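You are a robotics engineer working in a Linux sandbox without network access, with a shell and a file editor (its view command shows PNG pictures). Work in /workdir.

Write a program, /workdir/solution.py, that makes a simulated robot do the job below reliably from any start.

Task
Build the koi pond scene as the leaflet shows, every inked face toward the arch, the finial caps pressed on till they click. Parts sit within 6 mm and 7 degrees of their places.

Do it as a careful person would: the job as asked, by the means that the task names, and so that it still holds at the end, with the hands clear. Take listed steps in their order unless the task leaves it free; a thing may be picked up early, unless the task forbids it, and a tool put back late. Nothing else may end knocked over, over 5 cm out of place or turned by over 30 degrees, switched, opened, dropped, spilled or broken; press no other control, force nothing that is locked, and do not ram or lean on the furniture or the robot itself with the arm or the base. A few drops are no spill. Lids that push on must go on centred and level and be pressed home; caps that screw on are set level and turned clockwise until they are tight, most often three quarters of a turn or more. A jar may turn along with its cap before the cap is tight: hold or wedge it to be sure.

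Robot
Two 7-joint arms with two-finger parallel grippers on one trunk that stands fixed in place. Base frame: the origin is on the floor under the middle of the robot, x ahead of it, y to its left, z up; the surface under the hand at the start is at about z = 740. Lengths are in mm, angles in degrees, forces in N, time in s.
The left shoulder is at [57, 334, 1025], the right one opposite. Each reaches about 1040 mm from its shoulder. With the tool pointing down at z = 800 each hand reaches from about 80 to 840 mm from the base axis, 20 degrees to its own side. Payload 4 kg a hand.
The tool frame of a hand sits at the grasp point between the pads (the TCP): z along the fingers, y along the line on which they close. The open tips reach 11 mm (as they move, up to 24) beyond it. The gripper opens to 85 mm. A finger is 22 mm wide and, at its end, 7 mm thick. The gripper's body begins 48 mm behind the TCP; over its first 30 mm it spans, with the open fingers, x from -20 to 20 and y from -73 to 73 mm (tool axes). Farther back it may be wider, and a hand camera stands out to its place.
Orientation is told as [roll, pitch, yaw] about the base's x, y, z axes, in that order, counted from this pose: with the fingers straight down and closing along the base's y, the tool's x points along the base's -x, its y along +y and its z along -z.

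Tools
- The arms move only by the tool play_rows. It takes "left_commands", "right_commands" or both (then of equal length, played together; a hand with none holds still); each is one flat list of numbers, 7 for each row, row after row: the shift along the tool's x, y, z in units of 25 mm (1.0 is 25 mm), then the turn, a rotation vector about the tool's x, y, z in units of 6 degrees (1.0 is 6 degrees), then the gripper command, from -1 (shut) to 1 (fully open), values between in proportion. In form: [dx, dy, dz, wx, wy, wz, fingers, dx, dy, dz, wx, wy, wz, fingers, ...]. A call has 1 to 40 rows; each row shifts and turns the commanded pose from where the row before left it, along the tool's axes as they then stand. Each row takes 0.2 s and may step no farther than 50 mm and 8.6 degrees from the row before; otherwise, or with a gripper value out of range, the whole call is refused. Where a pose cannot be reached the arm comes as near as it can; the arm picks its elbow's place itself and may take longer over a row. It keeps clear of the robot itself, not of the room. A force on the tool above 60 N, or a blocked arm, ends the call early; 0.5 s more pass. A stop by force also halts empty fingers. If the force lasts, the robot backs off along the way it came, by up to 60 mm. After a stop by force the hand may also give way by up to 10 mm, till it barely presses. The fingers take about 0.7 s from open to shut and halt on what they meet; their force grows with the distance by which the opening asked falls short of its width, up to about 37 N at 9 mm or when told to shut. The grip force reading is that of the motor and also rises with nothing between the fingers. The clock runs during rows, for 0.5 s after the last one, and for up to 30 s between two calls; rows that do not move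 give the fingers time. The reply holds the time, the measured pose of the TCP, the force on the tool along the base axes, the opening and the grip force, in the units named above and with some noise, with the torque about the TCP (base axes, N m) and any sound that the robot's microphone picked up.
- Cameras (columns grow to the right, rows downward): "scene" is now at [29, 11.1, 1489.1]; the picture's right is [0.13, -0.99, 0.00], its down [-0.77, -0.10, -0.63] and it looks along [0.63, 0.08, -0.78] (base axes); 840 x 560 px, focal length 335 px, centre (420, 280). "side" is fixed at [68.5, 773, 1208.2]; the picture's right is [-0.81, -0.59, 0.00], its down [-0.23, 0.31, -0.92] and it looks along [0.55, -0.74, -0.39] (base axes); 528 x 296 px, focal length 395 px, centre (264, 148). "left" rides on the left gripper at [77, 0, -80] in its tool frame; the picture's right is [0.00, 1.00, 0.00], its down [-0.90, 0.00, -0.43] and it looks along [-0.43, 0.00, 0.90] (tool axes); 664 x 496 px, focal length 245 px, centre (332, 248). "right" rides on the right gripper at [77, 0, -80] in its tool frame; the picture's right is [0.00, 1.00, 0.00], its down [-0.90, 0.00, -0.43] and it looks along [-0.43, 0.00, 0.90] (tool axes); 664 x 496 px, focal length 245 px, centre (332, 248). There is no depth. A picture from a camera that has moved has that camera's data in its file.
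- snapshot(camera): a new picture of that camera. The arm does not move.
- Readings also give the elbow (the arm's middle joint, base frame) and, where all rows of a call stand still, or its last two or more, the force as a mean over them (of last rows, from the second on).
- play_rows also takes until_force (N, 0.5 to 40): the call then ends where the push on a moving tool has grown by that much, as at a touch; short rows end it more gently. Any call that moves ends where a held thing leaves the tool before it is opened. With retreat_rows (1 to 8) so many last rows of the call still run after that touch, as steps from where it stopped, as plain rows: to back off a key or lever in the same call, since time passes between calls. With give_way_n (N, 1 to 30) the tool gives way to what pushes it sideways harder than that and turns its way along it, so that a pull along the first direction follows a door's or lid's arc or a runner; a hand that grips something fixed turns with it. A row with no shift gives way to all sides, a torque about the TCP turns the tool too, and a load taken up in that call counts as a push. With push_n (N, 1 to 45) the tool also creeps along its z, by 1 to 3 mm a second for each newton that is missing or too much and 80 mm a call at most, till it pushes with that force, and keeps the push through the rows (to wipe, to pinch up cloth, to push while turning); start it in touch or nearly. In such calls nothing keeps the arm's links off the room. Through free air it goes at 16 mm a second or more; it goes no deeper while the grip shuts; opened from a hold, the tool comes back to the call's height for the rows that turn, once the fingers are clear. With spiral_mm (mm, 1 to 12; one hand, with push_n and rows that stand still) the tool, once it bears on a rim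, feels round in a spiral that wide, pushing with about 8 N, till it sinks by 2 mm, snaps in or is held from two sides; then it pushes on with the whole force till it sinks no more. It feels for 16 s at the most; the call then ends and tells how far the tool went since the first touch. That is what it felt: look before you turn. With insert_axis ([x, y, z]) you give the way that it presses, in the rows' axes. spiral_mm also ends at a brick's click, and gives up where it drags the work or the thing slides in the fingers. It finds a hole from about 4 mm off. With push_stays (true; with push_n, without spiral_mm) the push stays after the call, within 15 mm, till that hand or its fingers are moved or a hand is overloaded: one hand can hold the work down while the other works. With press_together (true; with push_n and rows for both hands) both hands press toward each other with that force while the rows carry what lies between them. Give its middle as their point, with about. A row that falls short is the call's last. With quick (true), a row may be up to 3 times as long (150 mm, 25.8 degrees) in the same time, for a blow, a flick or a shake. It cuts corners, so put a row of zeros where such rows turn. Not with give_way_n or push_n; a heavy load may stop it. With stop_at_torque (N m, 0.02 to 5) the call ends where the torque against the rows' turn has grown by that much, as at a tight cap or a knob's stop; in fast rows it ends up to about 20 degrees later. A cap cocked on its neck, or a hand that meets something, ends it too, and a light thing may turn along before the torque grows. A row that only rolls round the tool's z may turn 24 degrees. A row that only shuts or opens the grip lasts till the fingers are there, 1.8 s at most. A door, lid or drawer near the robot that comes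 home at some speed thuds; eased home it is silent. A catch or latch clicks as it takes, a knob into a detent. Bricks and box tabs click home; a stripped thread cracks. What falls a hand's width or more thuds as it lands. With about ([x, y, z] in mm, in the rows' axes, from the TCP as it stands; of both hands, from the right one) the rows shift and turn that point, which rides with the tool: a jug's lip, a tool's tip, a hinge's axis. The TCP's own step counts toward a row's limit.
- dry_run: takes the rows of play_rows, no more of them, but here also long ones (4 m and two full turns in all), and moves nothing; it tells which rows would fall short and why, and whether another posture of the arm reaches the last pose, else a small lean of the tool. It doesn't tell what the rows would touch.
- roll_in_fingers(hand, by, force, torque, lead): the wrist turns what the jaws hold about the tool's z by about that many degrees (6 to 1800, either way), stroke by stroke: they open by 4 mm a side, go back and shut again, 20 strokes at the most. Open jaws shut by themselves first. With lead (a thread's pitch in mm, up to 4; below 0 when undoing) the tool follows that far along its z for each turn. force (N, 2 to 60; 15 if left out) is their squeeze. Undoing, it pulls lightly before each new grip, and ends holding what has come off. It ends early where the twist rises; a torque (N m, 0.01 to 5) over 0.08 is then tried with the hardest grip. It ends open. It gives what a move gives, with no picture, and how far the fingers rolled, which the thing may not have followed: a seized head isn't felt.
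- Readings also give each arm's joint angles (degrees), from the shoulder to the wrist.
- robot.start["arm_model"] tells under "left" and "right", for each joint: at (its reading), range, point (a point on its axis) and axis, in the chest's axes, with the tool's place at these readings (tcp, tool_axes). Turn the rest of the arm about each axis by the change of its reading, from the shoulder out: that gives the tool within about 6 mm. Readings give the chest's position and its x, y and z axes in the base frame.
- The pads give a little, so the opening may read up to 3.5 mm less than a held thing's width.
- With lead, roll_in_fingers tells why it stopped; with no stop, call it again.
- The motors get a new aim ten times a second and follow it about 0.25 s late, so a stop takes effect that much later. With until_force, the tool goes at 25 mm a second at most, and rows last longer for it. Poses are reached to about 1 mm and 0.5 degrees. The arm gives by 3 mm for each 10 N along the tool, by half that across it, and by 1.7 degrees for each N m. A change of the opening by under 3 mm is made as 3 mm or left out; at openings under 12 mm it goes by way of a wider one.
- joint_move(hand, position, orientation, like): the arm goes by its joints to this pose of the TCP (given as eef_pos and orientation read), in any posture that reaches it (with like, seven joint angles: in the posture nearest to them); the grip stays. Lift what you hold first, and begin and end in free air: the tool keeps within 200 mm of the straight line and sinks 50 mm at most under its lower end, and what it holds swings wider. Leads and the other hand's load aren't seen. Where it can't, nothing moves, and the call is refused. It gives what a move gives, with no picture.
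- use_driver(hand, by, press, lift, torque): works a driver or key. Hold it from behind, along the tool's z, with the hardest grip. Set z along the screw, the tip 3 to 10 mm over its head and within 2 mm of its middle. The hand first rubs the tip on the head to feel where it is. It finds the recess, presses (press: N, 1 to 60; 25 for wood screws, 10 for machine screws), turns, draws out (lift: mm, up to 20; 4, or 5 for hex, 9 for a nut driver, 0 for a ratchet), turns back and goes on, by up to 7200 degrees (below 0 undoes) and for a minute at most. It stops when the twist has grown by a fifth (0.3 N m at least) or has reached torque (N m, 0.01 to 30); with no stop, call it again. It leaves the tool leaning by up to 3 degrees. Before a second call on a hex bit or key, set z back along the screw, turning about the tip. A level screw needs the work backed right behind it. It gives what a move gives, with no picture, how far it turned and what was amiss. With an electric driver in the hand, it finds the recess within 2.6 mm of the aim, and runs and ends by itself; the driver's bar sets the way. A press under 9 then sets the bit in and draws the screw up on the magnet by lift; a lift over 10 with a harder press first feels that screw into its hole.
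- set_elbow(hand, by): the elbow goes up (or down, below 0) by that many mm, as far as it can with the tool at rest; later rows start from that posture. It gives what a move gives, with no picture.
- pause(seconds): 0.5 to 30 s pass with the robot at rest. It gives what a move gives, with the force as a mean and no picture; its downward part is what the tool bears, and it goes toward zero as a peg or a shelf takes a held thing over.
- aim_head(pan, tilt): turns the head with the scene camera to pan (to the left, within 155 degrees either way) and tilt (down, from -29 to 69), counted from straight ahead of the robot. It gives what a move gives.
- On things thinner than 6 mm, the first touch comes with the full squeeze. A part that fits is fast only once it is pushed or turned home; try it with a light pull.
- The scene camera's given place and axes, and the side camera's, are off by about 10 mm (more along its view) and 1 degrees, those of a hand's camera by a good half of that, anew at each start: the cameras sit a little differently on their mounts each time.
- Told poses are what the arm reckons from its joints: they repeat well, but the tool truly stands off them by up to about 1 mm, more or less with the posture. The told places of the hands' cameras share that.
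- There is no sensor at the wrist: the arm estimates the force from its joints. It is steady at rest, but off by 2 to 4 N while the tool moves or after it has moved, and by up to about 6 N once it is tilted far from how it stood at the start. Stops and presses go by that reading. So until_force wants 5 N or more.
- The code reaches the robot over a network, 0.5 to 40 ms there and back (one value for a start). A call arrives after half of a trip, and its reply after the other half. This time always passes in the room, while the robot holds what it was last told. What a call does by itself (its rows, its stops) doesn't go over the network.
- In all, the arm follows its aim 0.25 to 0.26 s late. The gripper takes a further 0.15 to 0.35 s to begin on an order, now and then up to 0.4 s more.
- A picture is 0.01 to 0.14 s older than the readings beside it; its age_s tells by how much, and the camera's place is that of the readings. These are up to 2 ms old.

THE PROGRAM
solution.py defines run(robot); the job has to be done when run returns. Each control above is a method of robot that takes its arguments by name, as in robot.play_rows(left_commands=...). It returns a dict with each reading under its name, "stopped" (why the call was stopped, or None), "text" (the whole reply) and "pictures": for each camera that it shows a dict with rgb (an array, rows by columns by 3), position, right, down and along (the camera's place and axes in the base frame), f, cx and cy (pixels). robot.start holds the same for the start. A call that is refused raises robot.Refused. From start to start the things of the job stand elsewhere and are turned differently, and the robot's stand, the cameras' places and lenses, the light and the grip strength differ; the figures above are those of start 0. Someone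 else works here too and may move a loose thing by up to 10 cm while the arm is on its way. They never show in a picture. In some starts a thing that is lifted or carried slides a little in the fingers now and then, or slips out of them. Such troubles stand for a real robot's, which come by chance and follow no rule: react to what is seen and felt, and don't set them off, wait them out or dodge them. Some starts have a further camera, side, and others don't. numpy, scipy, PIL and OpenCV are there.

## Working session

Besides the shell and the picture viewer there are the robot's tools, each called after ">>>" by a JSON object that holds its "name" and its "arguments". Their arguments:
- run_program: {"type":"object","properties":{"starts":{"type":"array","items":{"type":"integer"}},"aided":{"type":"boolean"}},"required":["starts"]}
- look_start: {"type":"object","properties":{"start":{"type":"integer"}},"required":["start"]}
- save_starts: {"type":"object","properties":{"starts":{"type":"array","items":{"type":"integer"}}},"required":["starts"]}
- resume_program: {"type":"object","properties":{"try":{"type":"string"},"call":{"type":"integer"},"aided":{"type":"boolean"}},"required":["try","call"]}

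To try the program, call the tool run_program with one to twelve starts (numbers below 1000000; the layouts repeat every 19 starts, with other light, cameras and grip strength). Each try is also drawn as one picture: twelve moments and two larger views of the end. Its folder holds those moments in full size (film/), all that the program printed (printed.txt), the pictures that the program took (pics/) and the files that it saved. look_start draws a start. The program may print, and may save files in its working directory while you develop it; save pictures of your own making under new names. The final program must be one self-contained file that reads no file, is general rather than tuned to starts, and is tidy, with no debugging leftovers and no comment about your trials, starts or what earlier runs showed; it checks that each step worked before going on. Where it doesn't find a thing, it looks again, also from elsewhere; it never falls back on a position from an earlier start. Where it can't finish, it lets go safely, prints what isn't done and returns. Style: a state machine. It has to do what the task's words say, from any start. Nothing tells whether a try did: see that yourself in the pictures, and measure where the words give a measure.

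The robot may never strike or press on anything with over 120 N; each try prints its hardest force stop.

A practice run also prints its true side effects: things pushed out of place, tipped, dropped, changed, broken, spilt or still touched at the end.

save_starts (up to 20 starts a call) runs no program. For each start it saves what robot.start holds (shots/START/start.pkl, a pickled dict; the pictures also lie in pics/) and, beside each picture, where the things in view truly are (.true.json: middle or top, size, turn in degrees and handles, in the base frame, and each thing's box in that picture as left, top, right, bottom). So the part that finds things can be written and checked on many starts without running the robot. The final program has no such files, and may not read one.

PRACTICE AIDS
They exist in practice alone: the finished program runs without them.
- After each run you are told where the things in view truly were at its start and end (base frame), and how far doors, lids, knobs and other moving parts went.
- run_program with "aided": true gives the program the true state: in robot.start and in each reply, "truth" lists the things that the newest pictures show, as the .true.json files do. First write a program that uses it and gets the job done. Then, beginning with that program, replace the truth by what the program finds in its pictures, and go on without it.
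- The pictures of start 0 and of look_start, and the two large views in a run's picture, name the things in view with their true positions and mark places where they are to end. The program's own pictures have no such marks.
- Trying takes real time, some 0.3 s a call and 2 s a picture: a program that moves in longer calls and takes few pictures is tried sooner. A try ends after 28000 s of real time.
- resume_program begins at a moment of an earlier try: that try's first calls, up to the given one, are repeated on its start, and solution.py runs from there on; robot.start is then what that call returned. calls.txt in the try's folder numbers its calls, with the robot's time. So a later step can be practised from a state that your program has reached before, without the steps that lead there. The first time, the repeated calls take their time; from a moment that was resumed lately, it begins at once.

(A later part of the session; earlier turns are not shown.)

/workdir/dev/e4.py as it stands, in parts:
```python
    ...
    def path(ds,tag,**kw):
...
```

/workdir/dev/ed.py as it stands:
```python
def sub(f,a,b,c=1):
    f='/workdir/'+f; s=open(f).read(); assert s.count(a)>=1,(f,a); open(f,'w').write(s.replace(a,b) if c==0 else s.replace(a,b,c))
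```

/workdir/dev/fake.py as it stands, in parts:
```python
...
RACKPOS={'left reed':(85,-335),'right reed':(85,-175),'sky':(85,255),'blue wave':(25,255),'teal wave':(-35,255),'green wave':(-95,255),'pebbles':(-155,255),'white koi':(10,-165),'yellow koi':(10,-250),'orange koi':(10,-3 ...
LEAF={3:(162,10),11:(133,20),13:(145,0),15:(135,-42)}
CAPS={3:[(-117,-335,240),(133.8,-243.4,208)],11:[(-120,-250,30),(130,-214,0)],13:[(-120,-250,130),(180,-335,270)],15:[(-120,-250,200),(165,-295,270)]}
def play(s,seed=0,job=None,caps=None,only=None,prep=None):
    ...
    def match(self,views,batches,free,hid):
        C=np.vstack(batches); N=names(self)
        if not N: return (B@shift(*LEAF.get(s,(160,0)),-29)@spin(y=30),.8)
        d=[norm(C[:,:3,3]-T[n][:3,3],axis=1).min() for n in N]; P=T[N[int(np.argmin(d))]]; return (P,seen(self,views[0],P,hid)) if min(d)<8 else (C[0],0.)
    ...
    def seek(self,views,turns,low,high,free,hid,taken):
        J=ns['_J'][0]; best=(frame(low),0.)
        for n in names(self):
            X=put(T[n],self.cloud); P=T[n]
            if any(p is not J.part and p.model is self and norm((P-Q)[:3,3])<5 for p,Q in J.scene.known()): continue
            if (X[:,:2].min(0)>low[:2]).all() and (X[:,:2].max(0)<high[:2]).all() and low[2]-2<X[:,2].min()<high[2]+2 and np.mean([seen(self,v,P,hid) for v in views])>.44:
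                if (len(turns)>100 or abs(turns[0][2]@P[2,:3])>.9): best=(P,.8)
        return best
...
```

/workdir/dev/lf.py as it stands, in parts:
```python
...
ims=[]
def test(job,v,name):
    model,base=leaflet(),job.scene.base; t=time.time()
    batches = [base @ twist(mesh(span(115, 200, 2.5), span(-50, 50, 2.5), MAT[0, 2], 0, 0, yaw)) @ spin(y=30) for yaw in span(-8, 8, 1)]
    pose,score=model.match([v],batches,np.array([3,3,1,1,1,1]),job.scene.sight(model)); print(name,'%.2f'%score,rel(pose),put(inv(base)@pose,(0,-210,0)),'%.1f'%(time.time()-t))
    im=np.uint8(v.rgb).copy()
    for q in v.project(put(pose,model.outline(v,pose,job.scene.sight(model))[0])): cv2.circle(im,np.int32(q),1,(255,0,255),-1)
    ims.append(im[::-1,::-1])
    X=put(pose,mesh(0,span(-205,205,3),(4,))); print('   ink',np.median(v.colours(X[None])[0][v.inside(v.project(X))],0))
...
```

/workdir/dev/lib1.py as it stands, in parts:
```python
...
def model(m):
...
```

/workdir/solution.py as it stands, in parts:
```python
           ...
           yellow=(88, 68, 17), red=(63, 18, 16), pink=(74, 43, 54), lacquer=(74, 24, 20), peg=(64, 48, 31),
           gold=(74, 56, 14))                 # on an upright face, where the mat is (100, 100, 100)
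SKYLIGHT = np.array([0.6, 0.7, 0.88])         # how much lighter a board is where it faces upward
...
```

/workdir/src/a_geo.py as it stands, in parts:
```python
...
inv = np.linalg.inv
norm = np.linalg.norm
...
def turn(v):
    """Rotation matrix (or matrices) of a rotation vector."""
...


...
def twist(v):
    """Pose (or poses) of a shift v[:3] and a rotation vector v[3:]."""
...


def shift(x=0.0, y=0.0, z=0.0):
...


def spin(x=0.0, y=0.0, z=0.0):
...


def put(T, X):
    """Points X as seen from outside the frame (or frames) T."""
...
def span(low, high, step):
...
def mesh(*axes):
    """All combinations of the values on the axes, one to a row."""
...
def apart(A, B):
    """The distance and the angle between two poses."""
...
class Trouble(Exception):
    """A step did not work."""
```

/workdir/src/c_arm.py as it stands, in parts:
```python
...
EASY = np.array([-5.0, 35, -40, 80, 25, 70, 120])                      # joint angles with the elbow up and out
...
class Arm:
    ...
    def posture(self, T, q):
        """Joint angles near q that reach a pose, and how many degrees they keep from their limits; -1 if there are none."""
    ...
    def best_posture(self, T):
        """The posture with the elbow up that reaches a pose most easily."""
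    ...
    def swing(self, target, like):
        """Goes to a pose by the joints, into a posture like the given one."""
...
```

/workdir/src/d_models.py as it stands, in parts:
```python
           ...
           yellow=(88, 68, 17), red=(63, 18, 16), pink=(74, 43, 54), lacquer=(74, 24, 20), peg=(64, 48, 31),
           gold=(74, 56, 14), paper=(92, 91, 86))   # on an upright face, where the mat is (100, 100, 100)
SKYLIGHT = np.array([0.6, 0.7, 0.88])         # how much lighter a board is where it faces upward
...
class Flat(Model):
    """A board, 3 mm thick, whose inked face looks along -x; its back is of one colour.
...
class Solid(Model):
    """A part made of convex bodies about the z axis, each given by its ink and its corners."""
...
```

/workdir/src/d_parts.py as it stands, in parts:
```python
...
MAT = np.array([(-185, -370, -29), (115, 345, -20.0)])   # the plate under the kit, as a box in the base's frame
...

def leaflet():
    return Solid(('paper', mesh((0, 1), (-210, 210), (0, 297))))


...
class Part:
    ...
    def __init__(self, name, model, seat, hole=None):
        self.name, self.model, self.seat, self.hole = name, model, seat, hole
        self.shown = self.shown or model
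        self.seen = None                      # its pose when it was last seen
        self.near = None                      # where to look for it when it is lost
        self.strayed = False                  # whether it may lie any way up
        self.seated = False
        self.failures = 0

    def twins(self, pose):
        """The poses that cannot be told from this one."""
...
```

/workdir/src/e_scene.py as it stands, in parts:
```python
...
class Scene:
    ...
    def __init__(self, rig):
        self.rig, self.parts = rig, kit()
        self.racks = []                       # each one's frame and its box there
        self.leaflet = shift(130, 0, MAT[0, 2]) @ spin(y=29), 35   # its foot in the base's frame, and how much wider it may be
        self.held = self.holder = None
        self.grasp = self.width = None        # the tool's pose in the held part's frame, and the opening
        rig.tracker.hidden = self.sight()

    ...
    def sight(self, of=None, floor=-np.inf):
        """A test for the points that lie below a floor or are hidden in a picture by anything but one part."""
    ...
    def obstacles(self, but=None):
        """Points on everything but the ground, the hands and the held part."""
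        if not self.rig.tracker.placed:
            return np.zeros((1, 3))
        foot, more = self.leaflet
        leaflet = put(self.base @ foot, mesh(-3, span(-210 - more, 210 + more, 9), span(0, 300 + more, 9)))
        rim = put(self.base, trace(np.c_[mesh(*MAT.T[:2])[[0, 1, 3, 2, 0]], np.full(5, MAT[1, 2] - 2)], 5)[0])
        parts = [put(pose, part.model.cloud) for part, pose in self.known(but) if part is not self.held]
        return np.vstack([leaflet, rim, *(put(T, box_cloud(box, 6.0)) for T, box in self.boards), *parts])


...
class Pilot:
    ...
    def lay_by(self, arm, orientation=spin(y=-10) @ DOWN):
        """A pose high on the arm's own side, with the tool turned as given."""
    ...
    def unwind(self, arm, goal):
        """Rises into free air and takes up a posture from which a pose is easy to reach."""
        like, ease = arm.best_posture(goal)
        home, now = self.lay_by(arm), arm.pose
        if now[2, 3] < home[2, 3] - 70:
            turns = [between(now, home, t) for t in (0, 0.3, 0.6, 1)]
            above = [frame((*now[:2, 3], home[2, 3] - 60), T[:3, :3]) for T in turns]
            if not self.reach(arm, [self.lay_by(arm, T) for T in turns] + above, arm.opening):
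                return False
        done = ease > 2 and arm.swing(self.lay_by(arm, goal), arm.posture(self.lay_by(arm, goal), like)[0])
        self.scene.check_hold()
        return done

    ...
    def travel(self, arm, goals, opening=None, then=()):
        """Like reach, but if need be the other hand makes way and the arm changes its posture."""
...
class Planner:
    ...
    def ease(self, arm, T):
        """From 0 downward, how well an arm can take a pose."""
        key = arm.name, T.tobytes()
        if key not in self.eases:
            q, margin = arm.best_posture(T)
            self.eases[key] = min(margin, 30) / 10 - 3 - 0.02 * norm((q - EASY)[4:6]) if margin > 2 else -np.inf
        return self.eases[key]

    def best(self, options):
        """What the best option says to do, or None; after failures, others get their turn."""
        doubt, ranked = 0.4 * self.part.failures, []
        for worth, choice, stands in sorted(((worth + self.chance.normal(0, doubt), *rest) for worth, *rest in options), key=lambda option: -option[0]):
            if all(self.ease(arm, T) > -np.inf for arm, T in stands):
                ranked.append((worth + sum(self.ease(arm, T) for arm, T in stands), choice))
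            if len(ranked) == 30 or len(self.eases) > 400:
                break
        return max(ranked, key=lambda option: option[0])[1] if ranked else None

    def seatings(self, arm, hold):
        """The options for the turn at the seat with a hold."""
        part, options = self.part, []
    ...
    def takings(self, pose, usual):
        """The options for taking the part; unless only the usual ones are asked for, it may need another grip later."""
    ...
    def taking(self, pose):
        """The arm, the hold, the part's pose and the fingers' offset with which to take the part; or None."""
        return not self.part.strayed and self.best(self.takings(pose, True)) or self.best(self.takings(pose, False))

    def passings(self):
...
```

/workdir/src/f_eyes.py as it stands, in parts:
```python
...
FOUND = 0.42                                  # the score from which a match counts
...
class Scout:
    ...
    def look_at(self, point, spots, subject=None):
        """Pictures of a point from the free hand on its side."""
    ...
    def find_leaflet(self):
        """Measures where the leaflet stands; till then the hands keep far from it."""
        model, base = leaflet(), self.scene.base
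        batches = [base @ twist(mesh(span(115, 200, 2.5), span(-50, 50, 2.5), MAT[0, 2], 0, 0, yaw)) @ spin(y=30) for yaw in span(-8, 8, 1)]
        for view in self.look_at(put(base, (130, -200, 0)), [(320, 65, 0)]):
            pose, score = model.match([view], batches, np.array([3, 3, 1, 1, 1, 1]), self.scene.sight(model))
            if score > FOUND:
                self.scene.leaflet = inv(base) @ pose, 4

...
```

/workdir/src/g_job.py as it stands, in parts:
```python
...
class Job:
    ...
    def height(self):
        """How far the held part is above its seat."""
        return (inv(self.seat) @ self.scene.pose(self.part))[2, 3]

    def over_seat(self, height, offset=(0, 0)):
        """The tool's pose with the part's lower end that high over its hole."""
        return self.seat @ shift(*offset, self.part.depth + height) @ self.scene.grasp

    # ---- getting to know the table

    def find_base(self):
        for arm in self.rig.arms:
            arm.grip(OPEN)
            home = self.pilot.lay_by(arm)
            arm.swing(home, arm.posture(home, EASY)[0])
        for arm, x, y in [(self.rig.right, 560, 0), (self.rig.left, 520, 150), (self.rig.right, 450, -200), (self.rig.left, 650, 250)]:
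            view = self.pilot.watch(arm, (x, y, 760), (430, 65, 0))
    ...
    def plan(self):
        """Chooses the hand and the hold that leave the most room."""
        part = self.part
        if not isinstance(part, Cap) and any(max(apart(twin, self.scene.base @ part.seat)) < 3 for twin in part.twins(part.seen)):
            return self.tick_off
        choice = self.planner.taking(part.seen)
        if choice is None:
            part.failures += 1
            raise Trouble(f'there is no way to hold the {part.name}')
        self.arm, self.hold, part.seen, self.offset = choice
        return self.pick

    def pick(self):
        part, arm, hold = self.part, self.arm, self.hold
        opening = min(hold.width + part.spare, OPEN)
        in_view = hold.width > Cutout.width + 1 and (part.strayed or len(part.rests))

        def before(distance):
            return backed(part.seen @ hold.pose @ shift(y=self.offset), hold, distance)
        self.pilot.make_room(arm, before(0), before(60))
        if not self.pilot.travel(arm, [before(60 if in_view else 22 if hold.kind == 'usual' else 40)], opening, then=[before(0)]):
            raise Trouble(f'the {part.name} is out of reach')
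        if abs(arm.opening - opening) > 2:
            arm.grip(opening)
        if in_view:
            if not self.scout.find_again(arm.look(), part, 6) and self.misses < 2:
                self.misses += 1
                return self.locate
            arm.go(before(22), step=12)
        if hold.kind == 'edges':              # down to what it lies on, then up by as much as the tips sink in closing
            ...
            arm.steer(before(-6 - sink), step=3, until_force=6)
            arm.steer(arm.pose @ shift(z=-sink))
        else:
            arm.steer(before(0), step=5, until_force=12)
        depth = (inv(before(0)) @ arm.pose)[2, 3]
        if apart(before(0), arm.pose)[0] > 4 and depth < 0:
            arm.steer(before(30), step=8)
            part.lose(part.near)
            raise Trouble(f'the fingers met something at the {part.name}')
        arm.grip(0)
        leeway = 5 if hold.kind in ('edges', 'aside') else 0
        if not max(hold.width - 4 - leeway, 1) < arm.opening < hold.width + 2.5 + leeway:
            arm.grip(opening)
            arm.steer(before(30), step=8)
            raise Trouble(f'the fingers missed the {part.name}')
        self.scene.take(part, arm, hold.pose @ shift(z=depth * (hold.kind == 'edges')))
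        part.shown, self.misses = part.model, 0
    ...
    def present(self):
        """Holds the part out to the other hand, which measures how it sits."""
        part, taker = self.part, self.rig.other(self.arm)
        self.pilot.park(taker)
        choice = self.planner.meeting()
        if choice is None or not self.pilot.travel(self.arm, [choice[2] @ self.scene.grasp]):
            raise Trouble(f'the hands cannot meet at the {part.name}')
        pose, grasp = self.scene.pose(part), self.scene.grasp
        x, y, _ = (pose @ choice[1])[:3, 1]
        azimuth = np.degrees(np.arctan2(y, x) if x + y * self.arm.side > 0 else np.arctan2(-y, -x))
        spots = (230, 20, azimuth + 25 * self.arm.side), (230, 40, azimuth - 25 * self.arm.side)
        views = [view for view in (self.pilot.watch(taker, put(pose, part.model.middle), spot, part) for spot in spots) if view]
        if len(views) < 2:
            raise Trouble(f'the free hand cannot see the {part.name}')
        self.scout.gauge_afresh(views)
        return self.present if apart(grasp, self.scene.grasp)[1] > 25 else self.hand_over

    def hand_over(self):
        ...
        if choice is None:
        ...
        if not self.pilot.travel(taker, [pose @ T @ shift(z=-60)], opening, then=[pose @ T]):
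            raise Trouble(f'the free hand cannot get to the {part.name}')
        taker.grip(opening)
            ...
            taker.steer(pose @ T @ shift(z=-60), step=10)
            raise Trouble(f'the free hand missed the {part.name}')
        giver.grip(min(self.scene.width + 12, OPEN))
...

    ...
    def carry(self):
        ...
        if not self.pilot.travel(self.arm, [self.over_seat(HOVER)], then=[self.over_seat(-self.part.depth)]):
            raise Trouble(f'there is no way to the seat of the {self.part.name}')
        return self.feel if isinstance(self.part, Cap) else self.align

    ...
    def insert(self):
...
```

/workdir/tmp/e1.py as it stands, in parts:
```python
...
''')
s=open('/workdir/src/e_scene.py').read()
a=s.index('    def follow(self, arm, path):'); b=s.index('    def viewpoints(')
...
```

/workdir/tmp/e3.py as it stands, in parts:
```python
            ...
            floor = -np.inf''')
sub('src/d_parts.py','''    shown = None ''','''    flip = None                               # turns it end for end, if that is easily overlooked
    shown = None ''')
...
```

View /workdir/tmp/a.png

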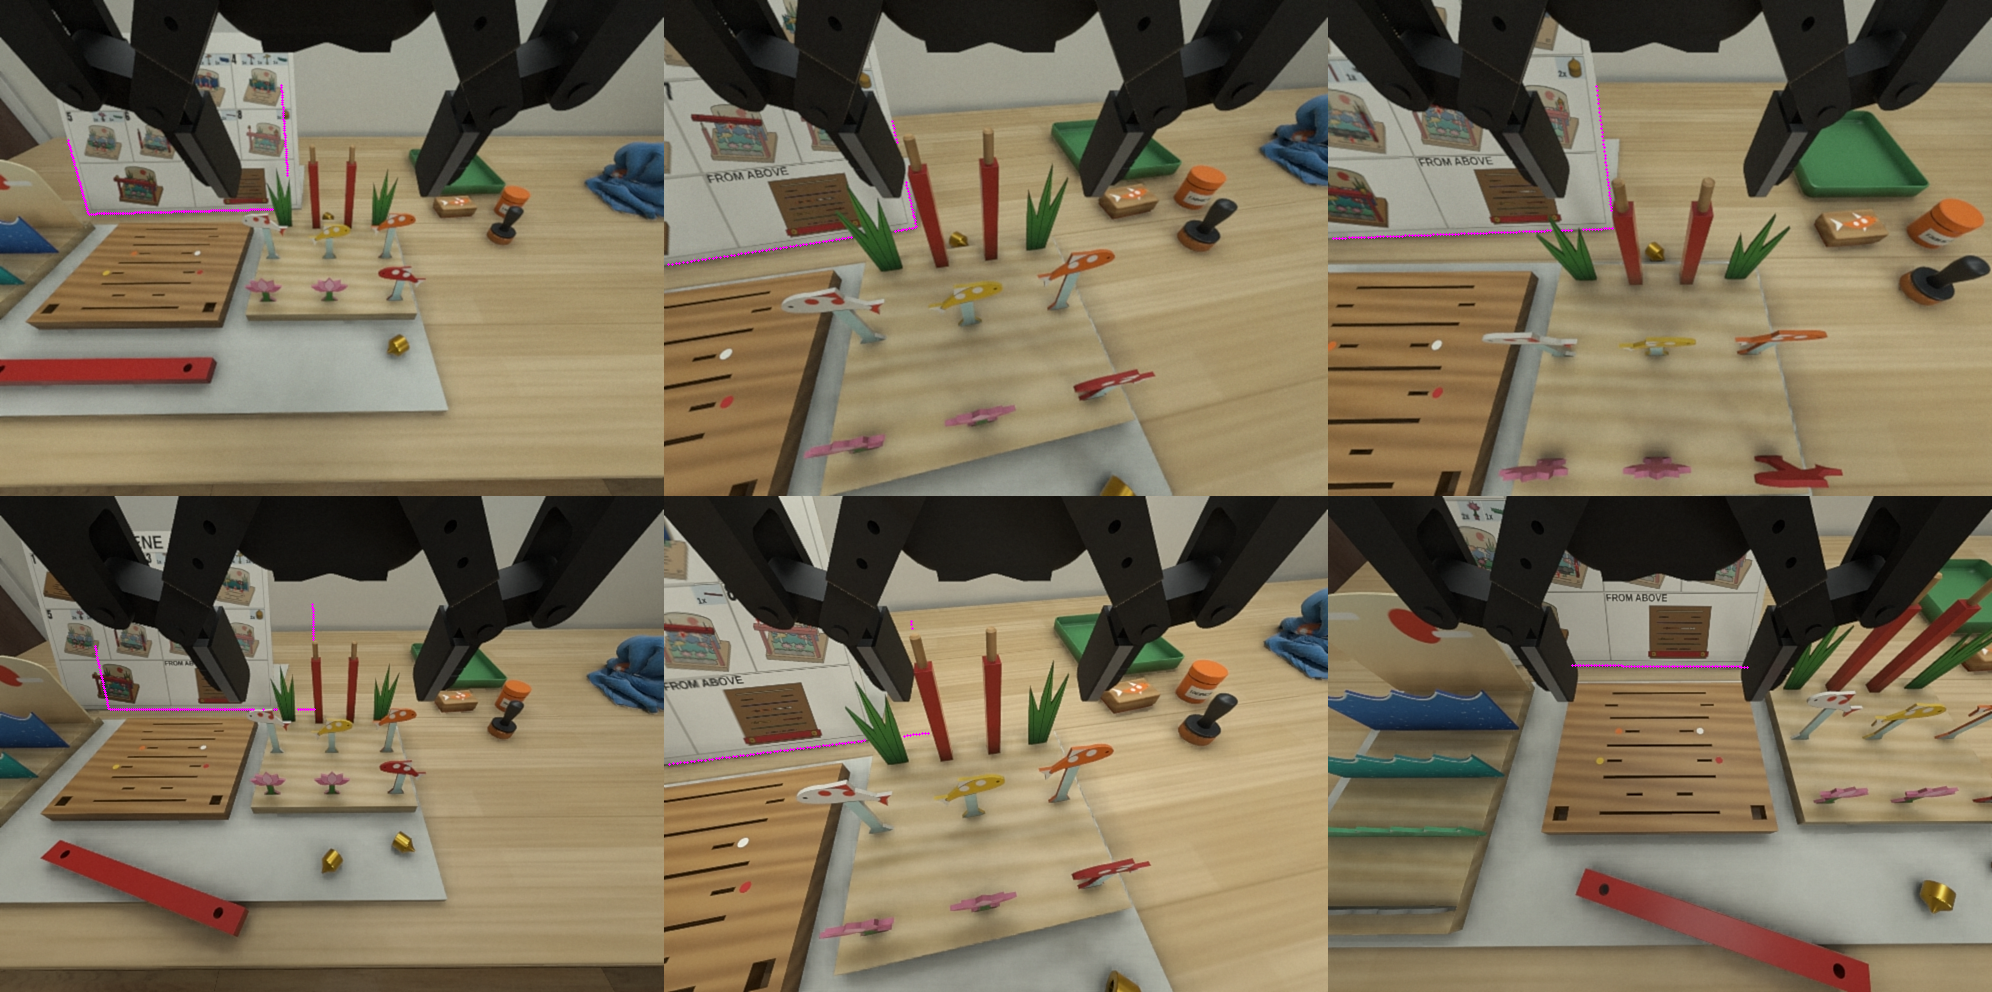

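```bash
cd /workdir/dev; export OMP_NUM_THREADS=1; PYTHONPATH=.:$PYTHONPATH python - <<'EOF'
from ed import sub
sub('src/d_models.py',"gold=(74, 56, 14), paper=(92, 91, 86))   # on","gold=(74, 56, 14))                 # on")
sub('src/d_parts.py','''def leaflet():
    return Solid(('paper', mesh((0, 1), (-210, 210), (0, 297))))
''','''def leaflet_corner():
    """The leaflet's lower right corner."""
    return Flat('white', [('white', [(0, 120), (0, 0), (110, 0)]), (None, [(110, 0), (110, 120), (0, 120)])])
''')
sub('src/e_scene.py',"self.leaflet = shift(130, 0, MAT[0, 2]) @ spin(y=29), 35   # its foot in the base's frame, and how much wider it may be",
"self.leaflet = shift(130, -200, MAT[0, 2]) @ spin(y=29), 70   # its right foot in the base's frame, and how far off that may be")
sub('src/e_scene.py',"mesh(-3, span(-210 - more, 210 + more, 9), span(0, 300 + more, 9))","mesh(-4, span(-more, 420 + more, 9), span(0, 310, 9))")
sub('src/f_eyes.py','''        model, base = leaflet(), self.scene.base
        batches = [base @ twist(mesh(span(115, 200, 2.5), span(-50, 50, 2.5), MAT[0, 2], 0, 0, yaw)) @ spin(y=30) for yaw in span(-8, 8, 1)]
        for view in self.look_at(put(base, (130, -200, 0)), [(320, 65, 0)]):
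            pose, score = model.match([view], batches, np.array([3, 3, 1, 1, 1, 1]), self.scene.sight(model))
            if score > FOUND:
''','''        base = self.scene.base
        batches = [base @ twist(mesh(span(115, 210, 2), span(-290, -100, 2), MAT[0, 2], 0, 0, yaw)) @ spin(y=30) for yaw in span(-6, 6, 2)]
        for view in self.look_at(put(base, (160, -190, 0)), [(300, 72, 0)]):
            pose, score = leaflet_corner().match([view], batches, np.array([3, 3, 1, 0.3, 0.3, 1]), lambda view, X: np.zeros(len(X), bool))
            if score > 0.55:
''')
sub('dev/fake.py',"(B@shift(*LEAF.get(s,(160,0)),-29)@spin(y=30),.8)","(B@shift(*LEAF.get(s,(160,-200)),-29)@spin(y=30),.8)")
sub('dev/fake.py',"LEAF={3:(162,10),11:(133,20),13:(145,0),15:(135,-42)}","LEAF={3:(173,-192),11:(133,-190),13:(145,-205),15:(135,-252)}")
sub('dev/lf.py',"model,base=leaflet()","model,base=leaflet_corner()")
sub('dev/lf.py',"batches = [base @ twist(mesh(span(115, 200, 2.5), span(-50, 50, 2.5), MAT[0, 2], 0, 0, yaw)) @ spin(y=30) for yaw in span(-8, 8, 1)]","batches = [base @ twist(mesh(span(115, 210, 2), span(-290, -100, 2), MAT[0, 2], 0, 0, yaw)) @ spin(y=30) for yaw in span(-6, 6, 2)]")
sub('dev/lf.py',"np.array([3,3,1,1,1,1]),job.scene.sight(model))","np.array([3,3,1,.3,.3,1]),lambda v,X:np.zeros(len(X),bool))")
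sub('dev/lf.py',"(0,-210,0)","(0,0,0)")
EOF
python lf.py | grep -v ink; python fake.py 3,11 0 "[15,16,17]" & python fake.py 13,15,1 0 "[13,14,15,16,17]"; wait
```

```text
018_start3 5 0.64 [ 175.91 -129.89  -29.49   -0.62   29.96    1.92] [ 175.91 -129.89  -29.49] 0.3
018_start3 6 0.52 [ 172.57 -125.76  -28.98   -0.25   29.97    1.93] [ 172.57 -125.76  -28.98] 0.3
018_start3 8 0.65 [ 173.3  -191.89  -29.25   -0.22   29.93    2.22] [ 173.3  -191.89  -29.25] 0.3
018_start1 5 0.69 [ 155.43 -136.06  -29.96    0.14   29.96   -0.74] [ 155.43 -136.06  -29.96] 0.2
018_start1 6 0.76 [ 151.13 -130.57  -28.33   -0.47   29.92   -1.46] [ 151.13 -130.57  -28.33] 0.2
018_start1 1 0.65 [ 144.29 -128.84  -29.28    0.73   30.1    -1.7 ] [ 144.29 -128.84  -29.28] 0.2
13 0 t 388 real 52 swings 5 noroute 19 | The scene is built. | 
3 0 t 351 real 55 swings 4 noroute 25 | The scene is built. | 
11 0 t 334 real 55 swings 2 noroute 18 | The scene is built. | 
15 0 t 412 real 66 swings 4 noroute 20 | Trouble: the left cap is out of reach. | Trouble: the left cap is out of reach. | Trouble: the left cap is out of reach. | Trouble: the left cap is out of reach. | Trouble: the left cap is out of reach. | Trouble: the left cap is out of reach. | Trouble: the left cap is out of reach. | Trouble: the left cap is out of reach. | Not done: left cap | 
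1 0 t 447 real 68 swings 7 noroute 41 | The scene is built. | 
```

```bash
cd /workdir/dev; export OMP_NUM_THREADS=1; PYTHONPATH=.:$PYTHONPATH python - <<'EOF'
from ed import sub
sub('src/f_eyes.py','''        base = self.scene.base
        batches = [base @ twist(mesh(span(115, 210, 2), span(-290, -100, 2), MAT[0, 2], 0, 0, yaw)) @ spin(y=30) for yaw in span(-6, 6, 2)]
        for view in self.look_at(put(base, (160, -190, 0)), [(300, 72, 0)]):
            pose, score = leaflet_corner().match([view], batches, np.array([3, 3, 1, 0.3, 0.3, 1]), lambda view, X: np.zeros(len(X), bool))
            if score > 0.55:
                self.scene.leaflet = inv(base) @ pose, 4
''','''        base, corner = self.scene.base, leaflet_corner()
        for view, y in itertools.product(self.look_at(put(base, (160, -190, 0)), [(300, 72, 0)]), span(-280, -100, 30)):
            batches = [base @ twist(mesh(span(115, 210, 2), y + span(-15, 15, 2), MAT[0, 2], 0, 0, yaw)) @ spin(y=30) for yaw in span(-6, 6, 2)]
            pose, score = corner.match([view], batches, np.array([3, 3, 1, 0.3, 0.3, 1]), lambda view, X: np.zeros(len(X), bool))
            if score > 0.58:
                self.scene.leaflet = inv(base) @ pose, 4
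                return
''')
EOF
sed -n '/LOCATE left cap/,$p' ../tmp/f15_0/notes.txt | cut -c1-200 | head -30; sed -n '/LOCATE left cap/,$p' ../tmp/f11_0/notes.txt | cut -c1-200 | grep -v "look\|match\|play_rows"
```

```text
 201  192.8 LOCATE left cap  real 22
 208  200.2   look right #34 100 100 [565. 150. 769.   0.] err [0. 0. 0.] q [ -3  54 -55  83  31  77 126]
 212  203.3   look right #35 100 100 [565. 150. 769.   0.] err [0. 0. 0.] q [-22  44 -70 120  59  44 153]
 212  203.3     seek cap 2 0.80 [-120.   -250.    -10.3   116.4    20.53 -116.4 ] low 0.0 real 23
 212  203.3 PLAN left cap  real 23
 212  203.3   plan left usual w 19.4 off 0 tips [ 3.04  0.   11.71] z [ 0.44  0.16 -0.88] part [-120.   -250.    -10.3   116.4    20.53 -116.4 ]
 212  203.3 PICK left cap  real 24
 216  205.4     no route left [-141.59 -257.86   67.85] slack 185
 220  208.6 RECOVER left cap the left cap is out of reach  real 25
 220  208.6 LOCATE left cap  real 25
 224  211.9   look right #36 100 100 [565. 150. 769.   0.] err [0. 0. 0.] q [ -4  55 -57  83  33  78 125]
 228  215.0   look right #37 100 100 [565. 150. 769.   0.] err [0. 0. 0.] q [-23  45 -72 120  60  46 151]
 228  215.0     seek cap 2 0.80 [-120.   -250.    -10.3   116.4    20.53 -116.4 ] low 0.0 real 26
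 228  215.0 PLAN left cap  real 26
 228  215.0   plan left usual w 19.4 off 0 tips [ 4.44  0.   12.34] z [ 0.32  0.12 -0.94] part [-120.   -250.    -10.3   116.4    20.53 -116.4 ]
 228  215.0 PICK left cap  real 27
 232  217.1     no route left [-139.31 -257.03   67.81] slack 176
 233  217.1 RECOVER left cap the left cap is out of reach  real 28
 233  217.1 LOCATE left cap  real 28
 237  220.4   look right #38 100 100 [565. 150. 769.   0.] err [0. 0. 0.] q [ -4  56 -58  83  33  78 124]
 241  223.5   look right #39 100 100 [565. 150. 769.   0.] err [0. 0. 0.] q [-23  46 -73 120  61  46 151]
 241  223.5     seek cap 2 0.80 [-120.   -250.    -10.3   116.4    20.53 -116.4 ] low 0.0 real 29
 241  223.5 PLAN left cap  real 29
 241  223.5   plan left usual w 19.4 off 0 tips [ 4.44  0.   12.34] z [ 0.32  0.12 -0.94] part [-120.   -250.    -10.3   116.4    20.53 -116.4 ]
 241  223.5 PICK left cap  real 30
 245  225.6     no route left [-139.31 -257.03   67.81] slack 176
 246  225.6 RECOVER left cap the left cap is out of reach  real 31
 246  225.6 LOCATE left cap  real 31
 250  228.9   look right #40 100 100 [565. 150. 769.   0.] err [0. 0. 0.] q [ -4  56 -58  83  33  78 124]
 254  232.0   look right #41 100 100 [565. 150. 769.   0.] err [0. 0. 0.] q [-23  46 -73 120  61  47 151]
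 127  109.3 LOCATE left cap  real 12
 139  120.7     seek cap 2 0.80 [-120.   -250.    -10.3   -23.51   87.75   23.51] low 0.0 real 14
 139  120.7 PLAN left cap  real 14
 139  120.7   plan left usual w 19.4 off 0 tips [ 7.43  0.   12.97] z [-0.06 -0.03 -1.  ] part [-120.   -250.    -10.3   -23.51   87.75   23.51]
 139  120.7 PICK left cap  real 14
 150  134.2     grip left 0 19.4 0.0
 151  135.5 CONSIDER left cap [ -43.99 -349.   -119.8   -23.51   87.75   23.51] real 16
 151  135.5   about -90
 151  135.5 CARRY left cap [ 349.    -43.99 -119.8   -90.73   52.38   90.73] real 16
 153  135.5     no route left [-76.   115.51 168.65] slack 162
 158  150.2     joint_move left {} None [] F [0. 0. 0.] op 19.4 z 1089.0 q [-76  41 -44 116 -41  89 139]
 161  153.0 FEEL left cap [-0.  0. 23. -0. -0. -0.] real 19
 165  157.2 PRESS left cap [-0.  0.  3.  0. -0.  0.] real 19
 167  158.6 RELEASE left cap [-0.  0.  3.  0. -0.  0.] real 19
 168  159.5     grip left 28.9 28.9 0.0
 169  160.8 CHECK left cap  real 19
 171  161.8 LOCATE right cap  real 19
 171  161.8 SEARCH right cap  real 19
 175  165.1     seek cap 1 0.00 [-318.9 -368.9  -20.     0.     0.     0. ] low 0.0 real 20
 179  168.2     seek cap 1 0.00 [ -38.9 -498.9  -20.     0.     0.     0. ] low 0.0 real 20
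 186  175.6     seek cap 1 0.00 [-318.9  -98.9  -20.     0.     0.     0. ] low 0.0 real 21
 188  175.6     no route right [-163.59 -380.    203.33] slack 145
 190  175.6     no route right [-153.32 -380.    175.14] slack 137
 192  175.6     no route right [-173.85 -380.    231.52] slack 155
 196  178.7     seek cap 1 0.00 [-288.9 -628.9  -20.     0.     0.     0. ] low 0.0 real 23
 200  181.8     seek cap 1 0.00 [-168.9 -378.9  -20.     0.     0.     0. ] low 0.0 real 23
 205  185.6     seek cap 1 0.00 [-168.9 -108.9  -20.     0.     0.     0. ] low 0.0 real 24
 207  185.6     no route right [   6.41 -420.    203.33] slack 179
 209  185.6     no route right [  16.68 -420.    175.14] slack 182
 211  185.6     no route right [  -3.85 -420.    231.52] slack 174
 213  185.6     no route right [ -24.24 -420.    195.09] slack 217
 215  185.6     no route right [  37.92 -420.    207.22] slack 113
 219  187.5     no route right [   6.41 -420.    203.33] slack 179
 221  187.5     no route right [  16.68 -420.    175.14] slack 182
 223  187.5     no route right [  -3.85 -420.    231.52] slack 174
 225  187.5     no route right [ -24.24 -420.    195.09] slack 217
 227  187.5     no route right [  37.92 -420.    207.22] slack 113
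 229  187.5     no route right [-212.18 -480.    320.  ] slack 220
 231  187.5     no route right [-198.82 -480.    320.  ] slack 209
 233  187.5     no route right [-185.22 -480.    320.  ] slack 195
 235  187.5     no route right [-167.11 -480.    320.  ] slack 171
 238  196.8     joint_move right {} None [] F [0. 0. 0.] op 85.0 z 1089.0 q [ -84   26 -106  100   23   93  156]
 242  199.5     seek cap 1 0.00 [-118.9 -668.9  -20.     0.     0.     0. ] low 0.0 real 30
 246  202.0     seek cap 1 0.00 [-168.9  151.1  -20.     0.     0.     0. ] low 0.0 real 30
 262  213.8     seek cap 4 0.00 [-118.9 -368.9  -31.     0.     0.     0. ] low -11.0 real 31
 262  213.8     seek cap 4 0.00 [-118.9 -368.9   31.     0.     0.     0. ] low 51.0 real 31
 278  226.0     seek cap 4 0.00 [-258.9 -368.9  -31.     0.     0.     0. ] low -11.0 real 32
 278  226.0     seek cap 4 0.00 [-258.9 -368.9   31.     0.     0.     0. ] low 51.0 real 32
 300  245.0     seek cap 4 0.00 [-118.9 -228.9  -31.     0.     0.     0. ] low -11.0 real 36
 300  245.0     seek cap 4 0.00 [-118.9 -228.9   31.     0.     0.     0. ] low 51.0 real 36
 319  260.3     seek cap 4 0.00 [-118.9 -508.9  -31.     0.     0.     0. ] low -11.0 real 38
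 319  260.3     seek cap 4 0.00 [-118.9 -508.9   31.     0.     0.     0. ] low 51.0 real 38
 335  272.7     seek cap 4 0.80 [ 130.  -214.   -19.3    0.    90.     0. ] low -9.0 real 39
 335  272.7 PLAN right cap  real 39
 335  272.7   plan right aside w 19.4 off 0 tips [3.69 0.   0.  ] z [ 0.    0.21 -0.98] part [ 130.  -214.   -19.3    0.    90.     0. ]
 335  272.7 PICK right cap  real 41
 342  279.5     grip right 0 19.4 0.0
 343  281.2 CONSIDER right cap [ 115.    206.   -128.81  -69.28   69.28   69.28] real 41
 343  281.2   about None
 343  281.2 SET_DOWN right cap  real 41
 351  291.6     grip right 28.9 28.9 0.0
 352  292.9 LOCATE right cap  real 49
 362  301.7     seek cap 2 0.80 [-140.01 -253.    -10.3   -69.28   69.28   69.28] low 0.0 real 50
 362  301.7 PLAN right cap  real 50
 362  301.7   plan right usual w 19.4 off 0 tips [ 4.44  0.   12.34] z [ 0.   -0.34 -0.94] part [-140.01 -253.    -10.3   -69.28   69.28   69.28]
 362  301.7 PICK right cap  real 50
 371  313.3     grip right 0 19.4 0.0
 372  314.6 CONSIDER right cap  real 51
 372  314.6   about 105
 372  314.6 CARRY right cap [-132.18  101.69 -119.8    11.77   89.44  -11.77] real 51
 376  320.5 FEEL right cap [-0.   -0.   22.99 -0.    0.   -0.  ] real 53
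 380  324.9 PRESS right cap [0.01 0.01 2.66 0.   0.   0.  ] real 53
 382  326.3 RELEASE right cap [0.01 0.01 2.66 0.   0.   0.  ] real 53
 383  327.2     grip right 28.9 28.9 0.0
 384  328.5 CHECK right cap  real 53
 386  329.5 FINISH   real 53
```

```bash
cd /workdir/dev; export OMP_NUM_THREADS=1; cat > /tmp/t.py <<'EOF'
import sys; sys.path.insert(0,'/workdir/dev')
from fake import *
def prep(ns,T,B,F):
    def b(self,arm,goal):
        like,ease=arm.best_posture(goal); L=self.lay_by(arm,goal); ns['note']('UNWIND',arm.name,like,ease,L[:3,3],arm.posture(L,like))
    ns['_hook'](ns['Pilot'],'unwind',before=b)
play(15,0,only=[16],prep=prep)
EOF
python /tmp/t.py; grep -A3 UNWIND ../tmp/f15_0/notes.txt | cut -c1-250 | head -20
```

```text
15 0 t 117 real 18 swings 1 noroute 5 | Not done: right cap | 
 122  106.3 UNWIND left [ -61.52   -1.48  -35.73  100.6    -5.47   71.64 -152.95] 22.05127944519913 [ 382.89  450.   1089.  ] (array([ -65.87,   -1.45,  -39.9 ,  100.51,   -5.57,   71.66, -152.74]), np.float64(22.257075001228344))
 124  106.3     no route left [-176.46  212.16  320.  ] slack 174
 126  106.3     no route left [-198.84  227.53  320.  ] slack 222
 128  106.3     no route left [-204.11  257.56  320.  ] slack 224
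```

```bash
cd /workdir/dev; export OMP_NUM_THREADS=1; sed -i 's/only=\[16\]/only=[13,14,15,16,17]/' /tmp/t.py; python /tmp/t.py | cut -c1-100; sed -n '/LOCATE left cap/,$p' ../tmp/f15_0/notes.txt | grep -A2 UNWIND  | cut -c1-280 | head -12
```

```text
15 0 t 412 real 63 swings 4 noroute 20 | Trouble: the left cap is out of reach. | Trouble: the left 
 216  205.4 UNWIND left [ 46.71  50.88 -32.92  84.6   60.44  66.53  56.54] 50.47436397517505 [ 410.44  466.54 1089.  ] (array([ -1.03, -11.19,  17.03, 114.7 ,   5.29,  48.08, 175.  ]), -1.0)
 220  208.6 RECOVER left cap the left cap is out of reach  real 24
 220  208.6 LOCATE left cap  real 24
--
 232  217.1 UNWIND left [ 41.88  50.16 -34.29  82.63  52.91  63.52  65.3 ] 53.4823357574296 [ 398.1   462.05 1089.  ] (array([-16.1 ,  -7.13,   5.21, 108.57,   0.22,  58.54, 175.  ]), -1.0)
 233  217.1 RECOVER left cap the left cap is out of reach  real 27
 233  217.1 LOCATE left cap  real 27
--
 245  225.6 UNWIND left [ 41.88  50.16 -34.29  82.63  52.91  63.52  65.3 ] 53.4823357574296 [ 398.1   462.05 1089.  ] (array([-16.1 ,  -7.13,   5.21, 108.57,   0.22,  58.54, 175.  ]), -1.0)
 246  225.6 RECOVER left cap the left cap is out of reach  real 29
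 246  225.6 LOCATE left cap  real 29
--
```

```bash
cd /workdir/dev; export OMP_NUM_THREADS=1; PYTHONPATH=.:$PYTHONPATH python - <<'EOF'
from ed import sub
sub('src/e_scene.py','''        done = ease > 2 and arm.swing(self.lay_by(arm, goal), arm.posture(self.lay_by(arm, goal), like)[0])
''','''        starts = [(T, *arm.posture(T, like)) for T in (self.lay_by(arm, spin(z=yaw * arm.side) @ goal) for yaw in (0, 25, 50, 75))]
        start, q, margin = max(starts, key=lambda option: min(option[2], 25) - 0.1 * norm((option[1] - like)[4:]))
        done = min(ease, margin) > 2 and arm.swing(start, q)
''')
# shunning
sub('src/d_parts.py',"        self.failures = 0\n","        self.failures = 0\n        self.shunned = []                     # the arms and their poses with which something went wrong\n")
sub('src/e_scene.py','''        """From 0 downward, how well an arm can take a pose."""
''','''        """From 0 downward, how well an arm can take a pose, and how unlike it is to those that have failed."""
''')
sub('src/e_scene.py','''            self.eases[key] = min(margin, 30) / 10 - 3 - 0.02 * norm((q - EASY)[4:6]) if margin > 2 else -np.inf
''','''            failed = sum(np.exp(-norm(np.array(apart(T, pose)) / 40) ** 2) for other, pose in self.part.shunned if other is arm)
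            self.eases[key] = min(margin, 30) / 10 - 3 - 0.02 * norm((q - EASY)[4:6]) - 5 * failed if margin > 2 else -np.inf
''')
sub('src/e_scene.py','''        """What the best option says to do, or None; after failures, others get their turn."""
        doubt, ranked = 0.4 * self.part.failures, []
        for worth, choice, stands in sorted(((worth + self.chance.normal(0, doubt), *rest) for worth, *rest in options), key=lambda option: -option[0]):
            if all(self.ease(arm, T) > -np.inf for arm, T in stands):
                ranked.append((worth + sum(self.ease(arm, T) for arm, T in stands), choice))
            if len(ranked) == 30 or len(self.eases) > 400:
                break
        return max(ranked, key=lambda option: option[0])[1] if ranked else None
''','''        """What the best option says to do, or None; after failures, others get their turn."""
        doubt, most, best = 0.3 * self.part.failures, -np.inf, None
        for worth, choice, stands in sorted(((worth + self.chance.normal(0, doubt), *rest) for worth, *rest in options), key=lambda option: -option[0]):
            if worth < most or len(self.eases) > 400:
                break
            for arm, T in stands:
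                worth += self.ease(arm, T) if worth > most else 0
            if worth > most:
                most, best = worth, choice
        return best
''')
sub('src/e_scene.py','''        return not self.part.strayed and self.best(self.takings(pose, True)) or self.best(self.takings(pose, False))
''','''        untroubled = not (self.part.strayed or self.part.shunned)
        return untroubled and self.best(self.takings(pose, True)) or self.best(self.takings(pose, False))
''')
sub('src/g_job.py','''    # ---- getting to know''','''    def shun(self, arm, T, text):
        """The trouble to raise when something goes wrong at a pose, which later plans then avoid."""
        self.part.shunned.append((arm, T))
        return Trouble(text)

    # ---- getting to know''')
sub('src/g_job.py',"raise Trouble(f'the {part.name} is out of reach')","raise self.shun(arm, before(0), f'the {part.name} is out of reach')")
sub('src/g_job.py',"raise Trouble(f'the fingers met something at the {part.name}')","raise self.shun(arm, before(0), f'the fingers met something at the {part.name}')")
sub('src/g_job.py',"""        if choice is None or not self.pilot.travel(self.arm, [choice[2] @ self.scene.grasp]):
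            raise Trouble(f'the hands cannot meet at the {part.name}')
""","""        if choice is None:
            raise Trouble(f'the hands cannot meet at the {part.name}')
        if not self.pilot.travel(self.arm, [choice[2] @ self.scene.grasp]):
            raise self.shun(self.arm, choice[2] @ self.scene.grasp, f'the {part.name} cannot be held out')
""")
sub('src/g_job.py',"raise Trouble(f'the free hand cannot get to the {part.name}')","raise self.shun(taker, pose @ T, f'the free hand cannot get to the {part.name}')")
sub('src/g_job.py',"raise Trouble(f'the free hand missed the {part.name}')","raise self.shun(taker, pose @ T, f'the free hand missed the {part.name}')")
sub('src/g_job.py',"raise Trouble(f'there is no way to the seat of the {self.part.name}')","raise self.shun(self.arm, self.over_seat(0), f'there is no way to the seat of the {self.part.name}')")
sub('dev/fake.py',"low[2]-2<X[:,2].min()<high[2]+2","low[2]-(2 if len(views)>1 else 10)<X[:,2].min()<high[2]+2")
EOF
python fake.py 15,11 0 "[13,14,15,16,17]" & python fake.py 1,9 ; wait
```

```text
15 0 t 300 real 40 swings 5 noroute 18 | The scene is built. | 
1 0 t 763 real 99 swings 5 noroute 37 | The scene is built. | 
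9 0 t 798 real 100 swings 5 noroute 26 | The scene is built. | 
11 0 t 290 real 168 swings 1 noroute 91 | Trouble: there is no way to the seat of the right cap. | Trouble: there is no place for the right cap. | Trouble: there is no place for the right cap. | Trouble: there is no place for the right cap. | Trouble: there is no place for the right cap. | Trouble: there is no place for the right cap. | Trouble: there is no place for the right cap. | Trouble: there is no place for the right cap. | Trouble: there is no place for the right cap. | Trouble: there is no place for the right cap. | Not done: right cap | 
```

```bash
cd /workdir/dev; sed -n '/LOCATE right cap/,$p' ../tmp/f11_0/notes.txt | cut -c1-200 | grep -v "match\|play_rows" | head -50; grep "no route\|joint_move\|^ *[0-9]* *[0-9.]* [A-Z]" ../tmp/f1_0/notes.txt | grep -B1 -A0 "no route\|joint_move" | cut -c1-130 | head -90
```

```text
 230  225.1 LOCATE right cap  real 22
 234  228.8   look right #39 100 100 [515. 100. 769.   0.] err [0. 0. 0.] q [  8  69 -46  33  37  95 149]
 238  231.9   look right #40 100 100 [515. 100. 769.   0.] err [0. 0. 0.] q [-18  77 -92  78  79  82 175]
 238  231.9     seek cap 2 0.80 [ 130.  -214.   -19.3    0.    90.     0. ] low -9.0 real 23
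 238  231.9 PLAN right cap  real 23
 238  231.9   plan right aside w 19.4 off 0 tips [3.69 0.   0.  ] z [ 0.    0.21 -0.98] part [ 130.  -214.   -19.3    0.    90.     0. ]
 238  231.9 PICK right cap  real 24
 242  235.0   look right #41 100 100 [515. 100. 769.   0.] err [0. 0. 0.] q [-14  73 -77  67  62  76 131]
 245  238.7     grip right 0 19.4 0.0
 246  240.0 CONSIDER right cap [ 115.    206.   -128.81  -69.28   69.28   69.28] real 24
 246  240.0   about None
 246  240.0 SET_DOWN right cap  real 24
 256  255.4     grip right 28.9 28.9 0.0
 257  256.7 LOCATE right cap  real 36
 264  263.7   look right #42 100 100 [515. 100. 769.   0.] err [0. 0. 0.] q [ 19  69 -78  63  49  93 100]
 270  268.4   look right #43 100 100 [515. 100. 769.   0.] err [0. 0. 0.] q [  9  61 -87 106  74  73 121]
 270  268.4     seek cap 2 0.80 [-140.     13.    -10.3    69.28   69.28  -69.28] low 0.0 real 37
 270  268.4 PLAN right cap  real 37
 270  268.4   plan left usual w 19.4 off 0 tips [ 3.04  0.   11.71] z [ 0.    0.47 -0.88] part [-140.     13.    -10.3    69.28   69.28  -69.28]
 270  268.4 PICK right cap  real 38
 277  276.3   look left #44 100 100 [515. 100. 769.   0.] err [0. 0. 0.] q [-117  -44 -156   94    4   64   45]
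 280  280.0     grip left 0 19.4 0.0
 281  281.3 CONSIDER right cap  real 41
 281  281.3   about -105
 281  281.3 CARRY right cap [ -91.61  -90.8  -119.8   -11.77   89.44   11.77] real 41
 281  281.3     no route left [-71.3  -81.46 176.98] slack 195
 281  281.3     no route left [-185.    348.36  320.  ] slack 165
 281  281.3     no route left [-171.41  338.12  320.  ] slack 157
 281  281.3     no route left [-164.22  322.66  320.  ] slack 158
 281  281.3     no route left [-167.11  300.    320.  ] slack 173
 281  281.3     no route left [-140.     -9.99  260.  ] slack 160
 281  281.3     no route left [-140.     -9.99  260.  ] slack 197
 281  281.3     no route left [-140.     -9.99  260.  ] slack 232
 281  281.3     no route left [-140.     -9.99  260.  ] slack 204
 281  281.3 RECOVER right cap there is no way to the seat of the right cap [ -91.61  -90.8  -119.8   -11.77   89.44   11.77] real 50
 281  281.3 SET_DOWN right cap [ -91.61  -90.8  -119.8   -11.77   89.44   11.77] real 50
 281  281.3     no route left [-131.36 -235.01   32.85] slack 130
 281  281.3     no route left [-185.    348.36  320.  ] slack 165
 281  281.3     no route left [-171.41  338.12  320.  ] slack 157
 281  281.3     no route left [-164.22  322.66  320.  ] slack 158
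 281  281.3     no route left [-167.11  300.    320.  ] slack 173
 281  281.3     no route left [-140.     -9.99  260.  ] slack 160
 281  281.3     no route left [-140.     -9.99  260.  ] slack 197
 281  281.3     no route left [-140.     -9.99  260.  ] slack 232
 281  281.3     no route left [-140.     -9.99  260.  ] slack 204
 281  281.3 RECOVER right cap there is no place for the right cap [ -91.61  -90.8  -119.8   -11.77   89.44   11.77] real 63
 281  281.3 SET_DOWN right cap [ -91.61  -90.8  -119.8   -11.77   89.44   11.77] real 63
 281  281.3     no route left [-131.36 -235.01   32.85] slack 130
 281  281.3     no route left [-185.    348.36  320.  ] slack 165
 281  281.3     no route left [-171.41  338.12  320.  ] slack 157
 280  263.4 LOCATE teal wave  real 23
 282  263.4     no route left [-91.1 255.  122.7] slack 82
 284  263.4     no route left [-69.89 255.   101.49] slack 92
 286  263.4     no route left [-112.32  255.    143.92] slack 74
 288  263.4     no route left [-75.78 255.   129.48] slack 141
 290  263.4     no route left [-89.19 269.52 122.7 ] slack 86
 296  268.3     no route left [-91.1 255.  122.7] slack 82
 298  268.3     no route left [-69.89 255.   101.49] slack 92
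 300  268.3     no route left [-112.32  255.    143.92] slack 74
 302  268.3     no route left [-75.78 255.   129.48] slack 141
 304  268.3     no route left [-89.19 269.52 122.7 ] slack 86
 307  278.8     joint_move left {} None [] F [0. 0. 0.] op 85.0 z 1089.0 q [ -95   25 -119  109   39   73  124]
--
 369  341.7 LOCATE red koi  real 35
 371  341.7     no route right [-121.1  -335.45  128.75] slack 60
 373  341.7     no route right [ -99.89 -335.45  107.54] slack 69
--
 504  472.7 LOCATE pebbles  real 50
 506  472.7     no route left [-195.78  255.    115.73] slack 30
 508  472.7     no route left [-177.72  255.     91.77] slack 33
 510  472.7     no route left [-213.83  255.    139.69] slack 29
--
 606  572.5 LOCATE beam  real 62
 617  582.6     no route right [-200.82  -47.25  145.53] slack 163
 619  582.6     no route right [-190.23  -32.12  121.89] slack 170
 621  582.6     no route right [-211.42  -62.38  169.17] slack 158
 623  582.6     no route right [-213.11  -64.8   132.89] slack 96
 625  582.6     no route right [-187.64  -28.43  155.07] slack 229
 627  582.6     no route right [-230.63 -430.    320.  ] slack 217
 629  582.6     no route right [-216.31 -430.    320.  ] slack 229
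 631  582.6     no route right [-201.65 -430.    320.  ] slack 218
 633  582.6     no route right [-182.11 -430.    320.  ] slack 191
 636  591.9     joint_move right {} None [] F [0. 0. 0.] op 85.0 z 1089.0 q [ -75   47 -123  103   43   91  163]
--
 706  663.1 LOCATE right cap  real 75
 712  666.6     no route right [ 151.24 -288.91   88.63] slack 98
 714  666.6     no route right [ 161.84 -273.78   64.99] slack 91
 716  666.6     no route right [ 140.65 -304.04  112.27] slack 104
 718  666.6     no route right [ 143.25 -300.33   82.73] slack 134
 720  666.6     no route right [ 159.63 -276.93   92.54] slack 59
 722  666.6     no route left [-182.11  330.    320.  ] slack 191
 724  666.6     no route left [-200.    233.21  320.  ] slack 156
 728  677.2     joint_move left {} None [] F [0. 0. 0.] op 28.9 z 1089.0 q [ -97   17 -108  103   23   76  140]
 730  677.2     no route right [ 151.24 -288.91   88.63] slack 98
 732  677.2     no route right [ 161.84 -273.78   64.99] slack 91
 734  677.2     no route right [ 140.65 -304.04  112.27] slack 104
 736  677.2     no route right [ 143.25 -300.33   82.73] slack 134
 738  677.2     no route right [ 159.63 -276.93   92.54] slack 59
 741  687.9     joint_move right {} None [] F [0. 0. 0.] op 85.0 z 1089.0 q [ -61   -5  -40  103  -14   73 -127]
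--
 770  721.5 PICK right cap  real 89
 774  723.4     no route left [-133.47 -236.23   67.81] slack 66
 775  731.4     joint_move left {} None [] F [0. 0. 0.] op 28.9 z 1089.0 q [-63   2 -42 101 -19  81 -80]
```

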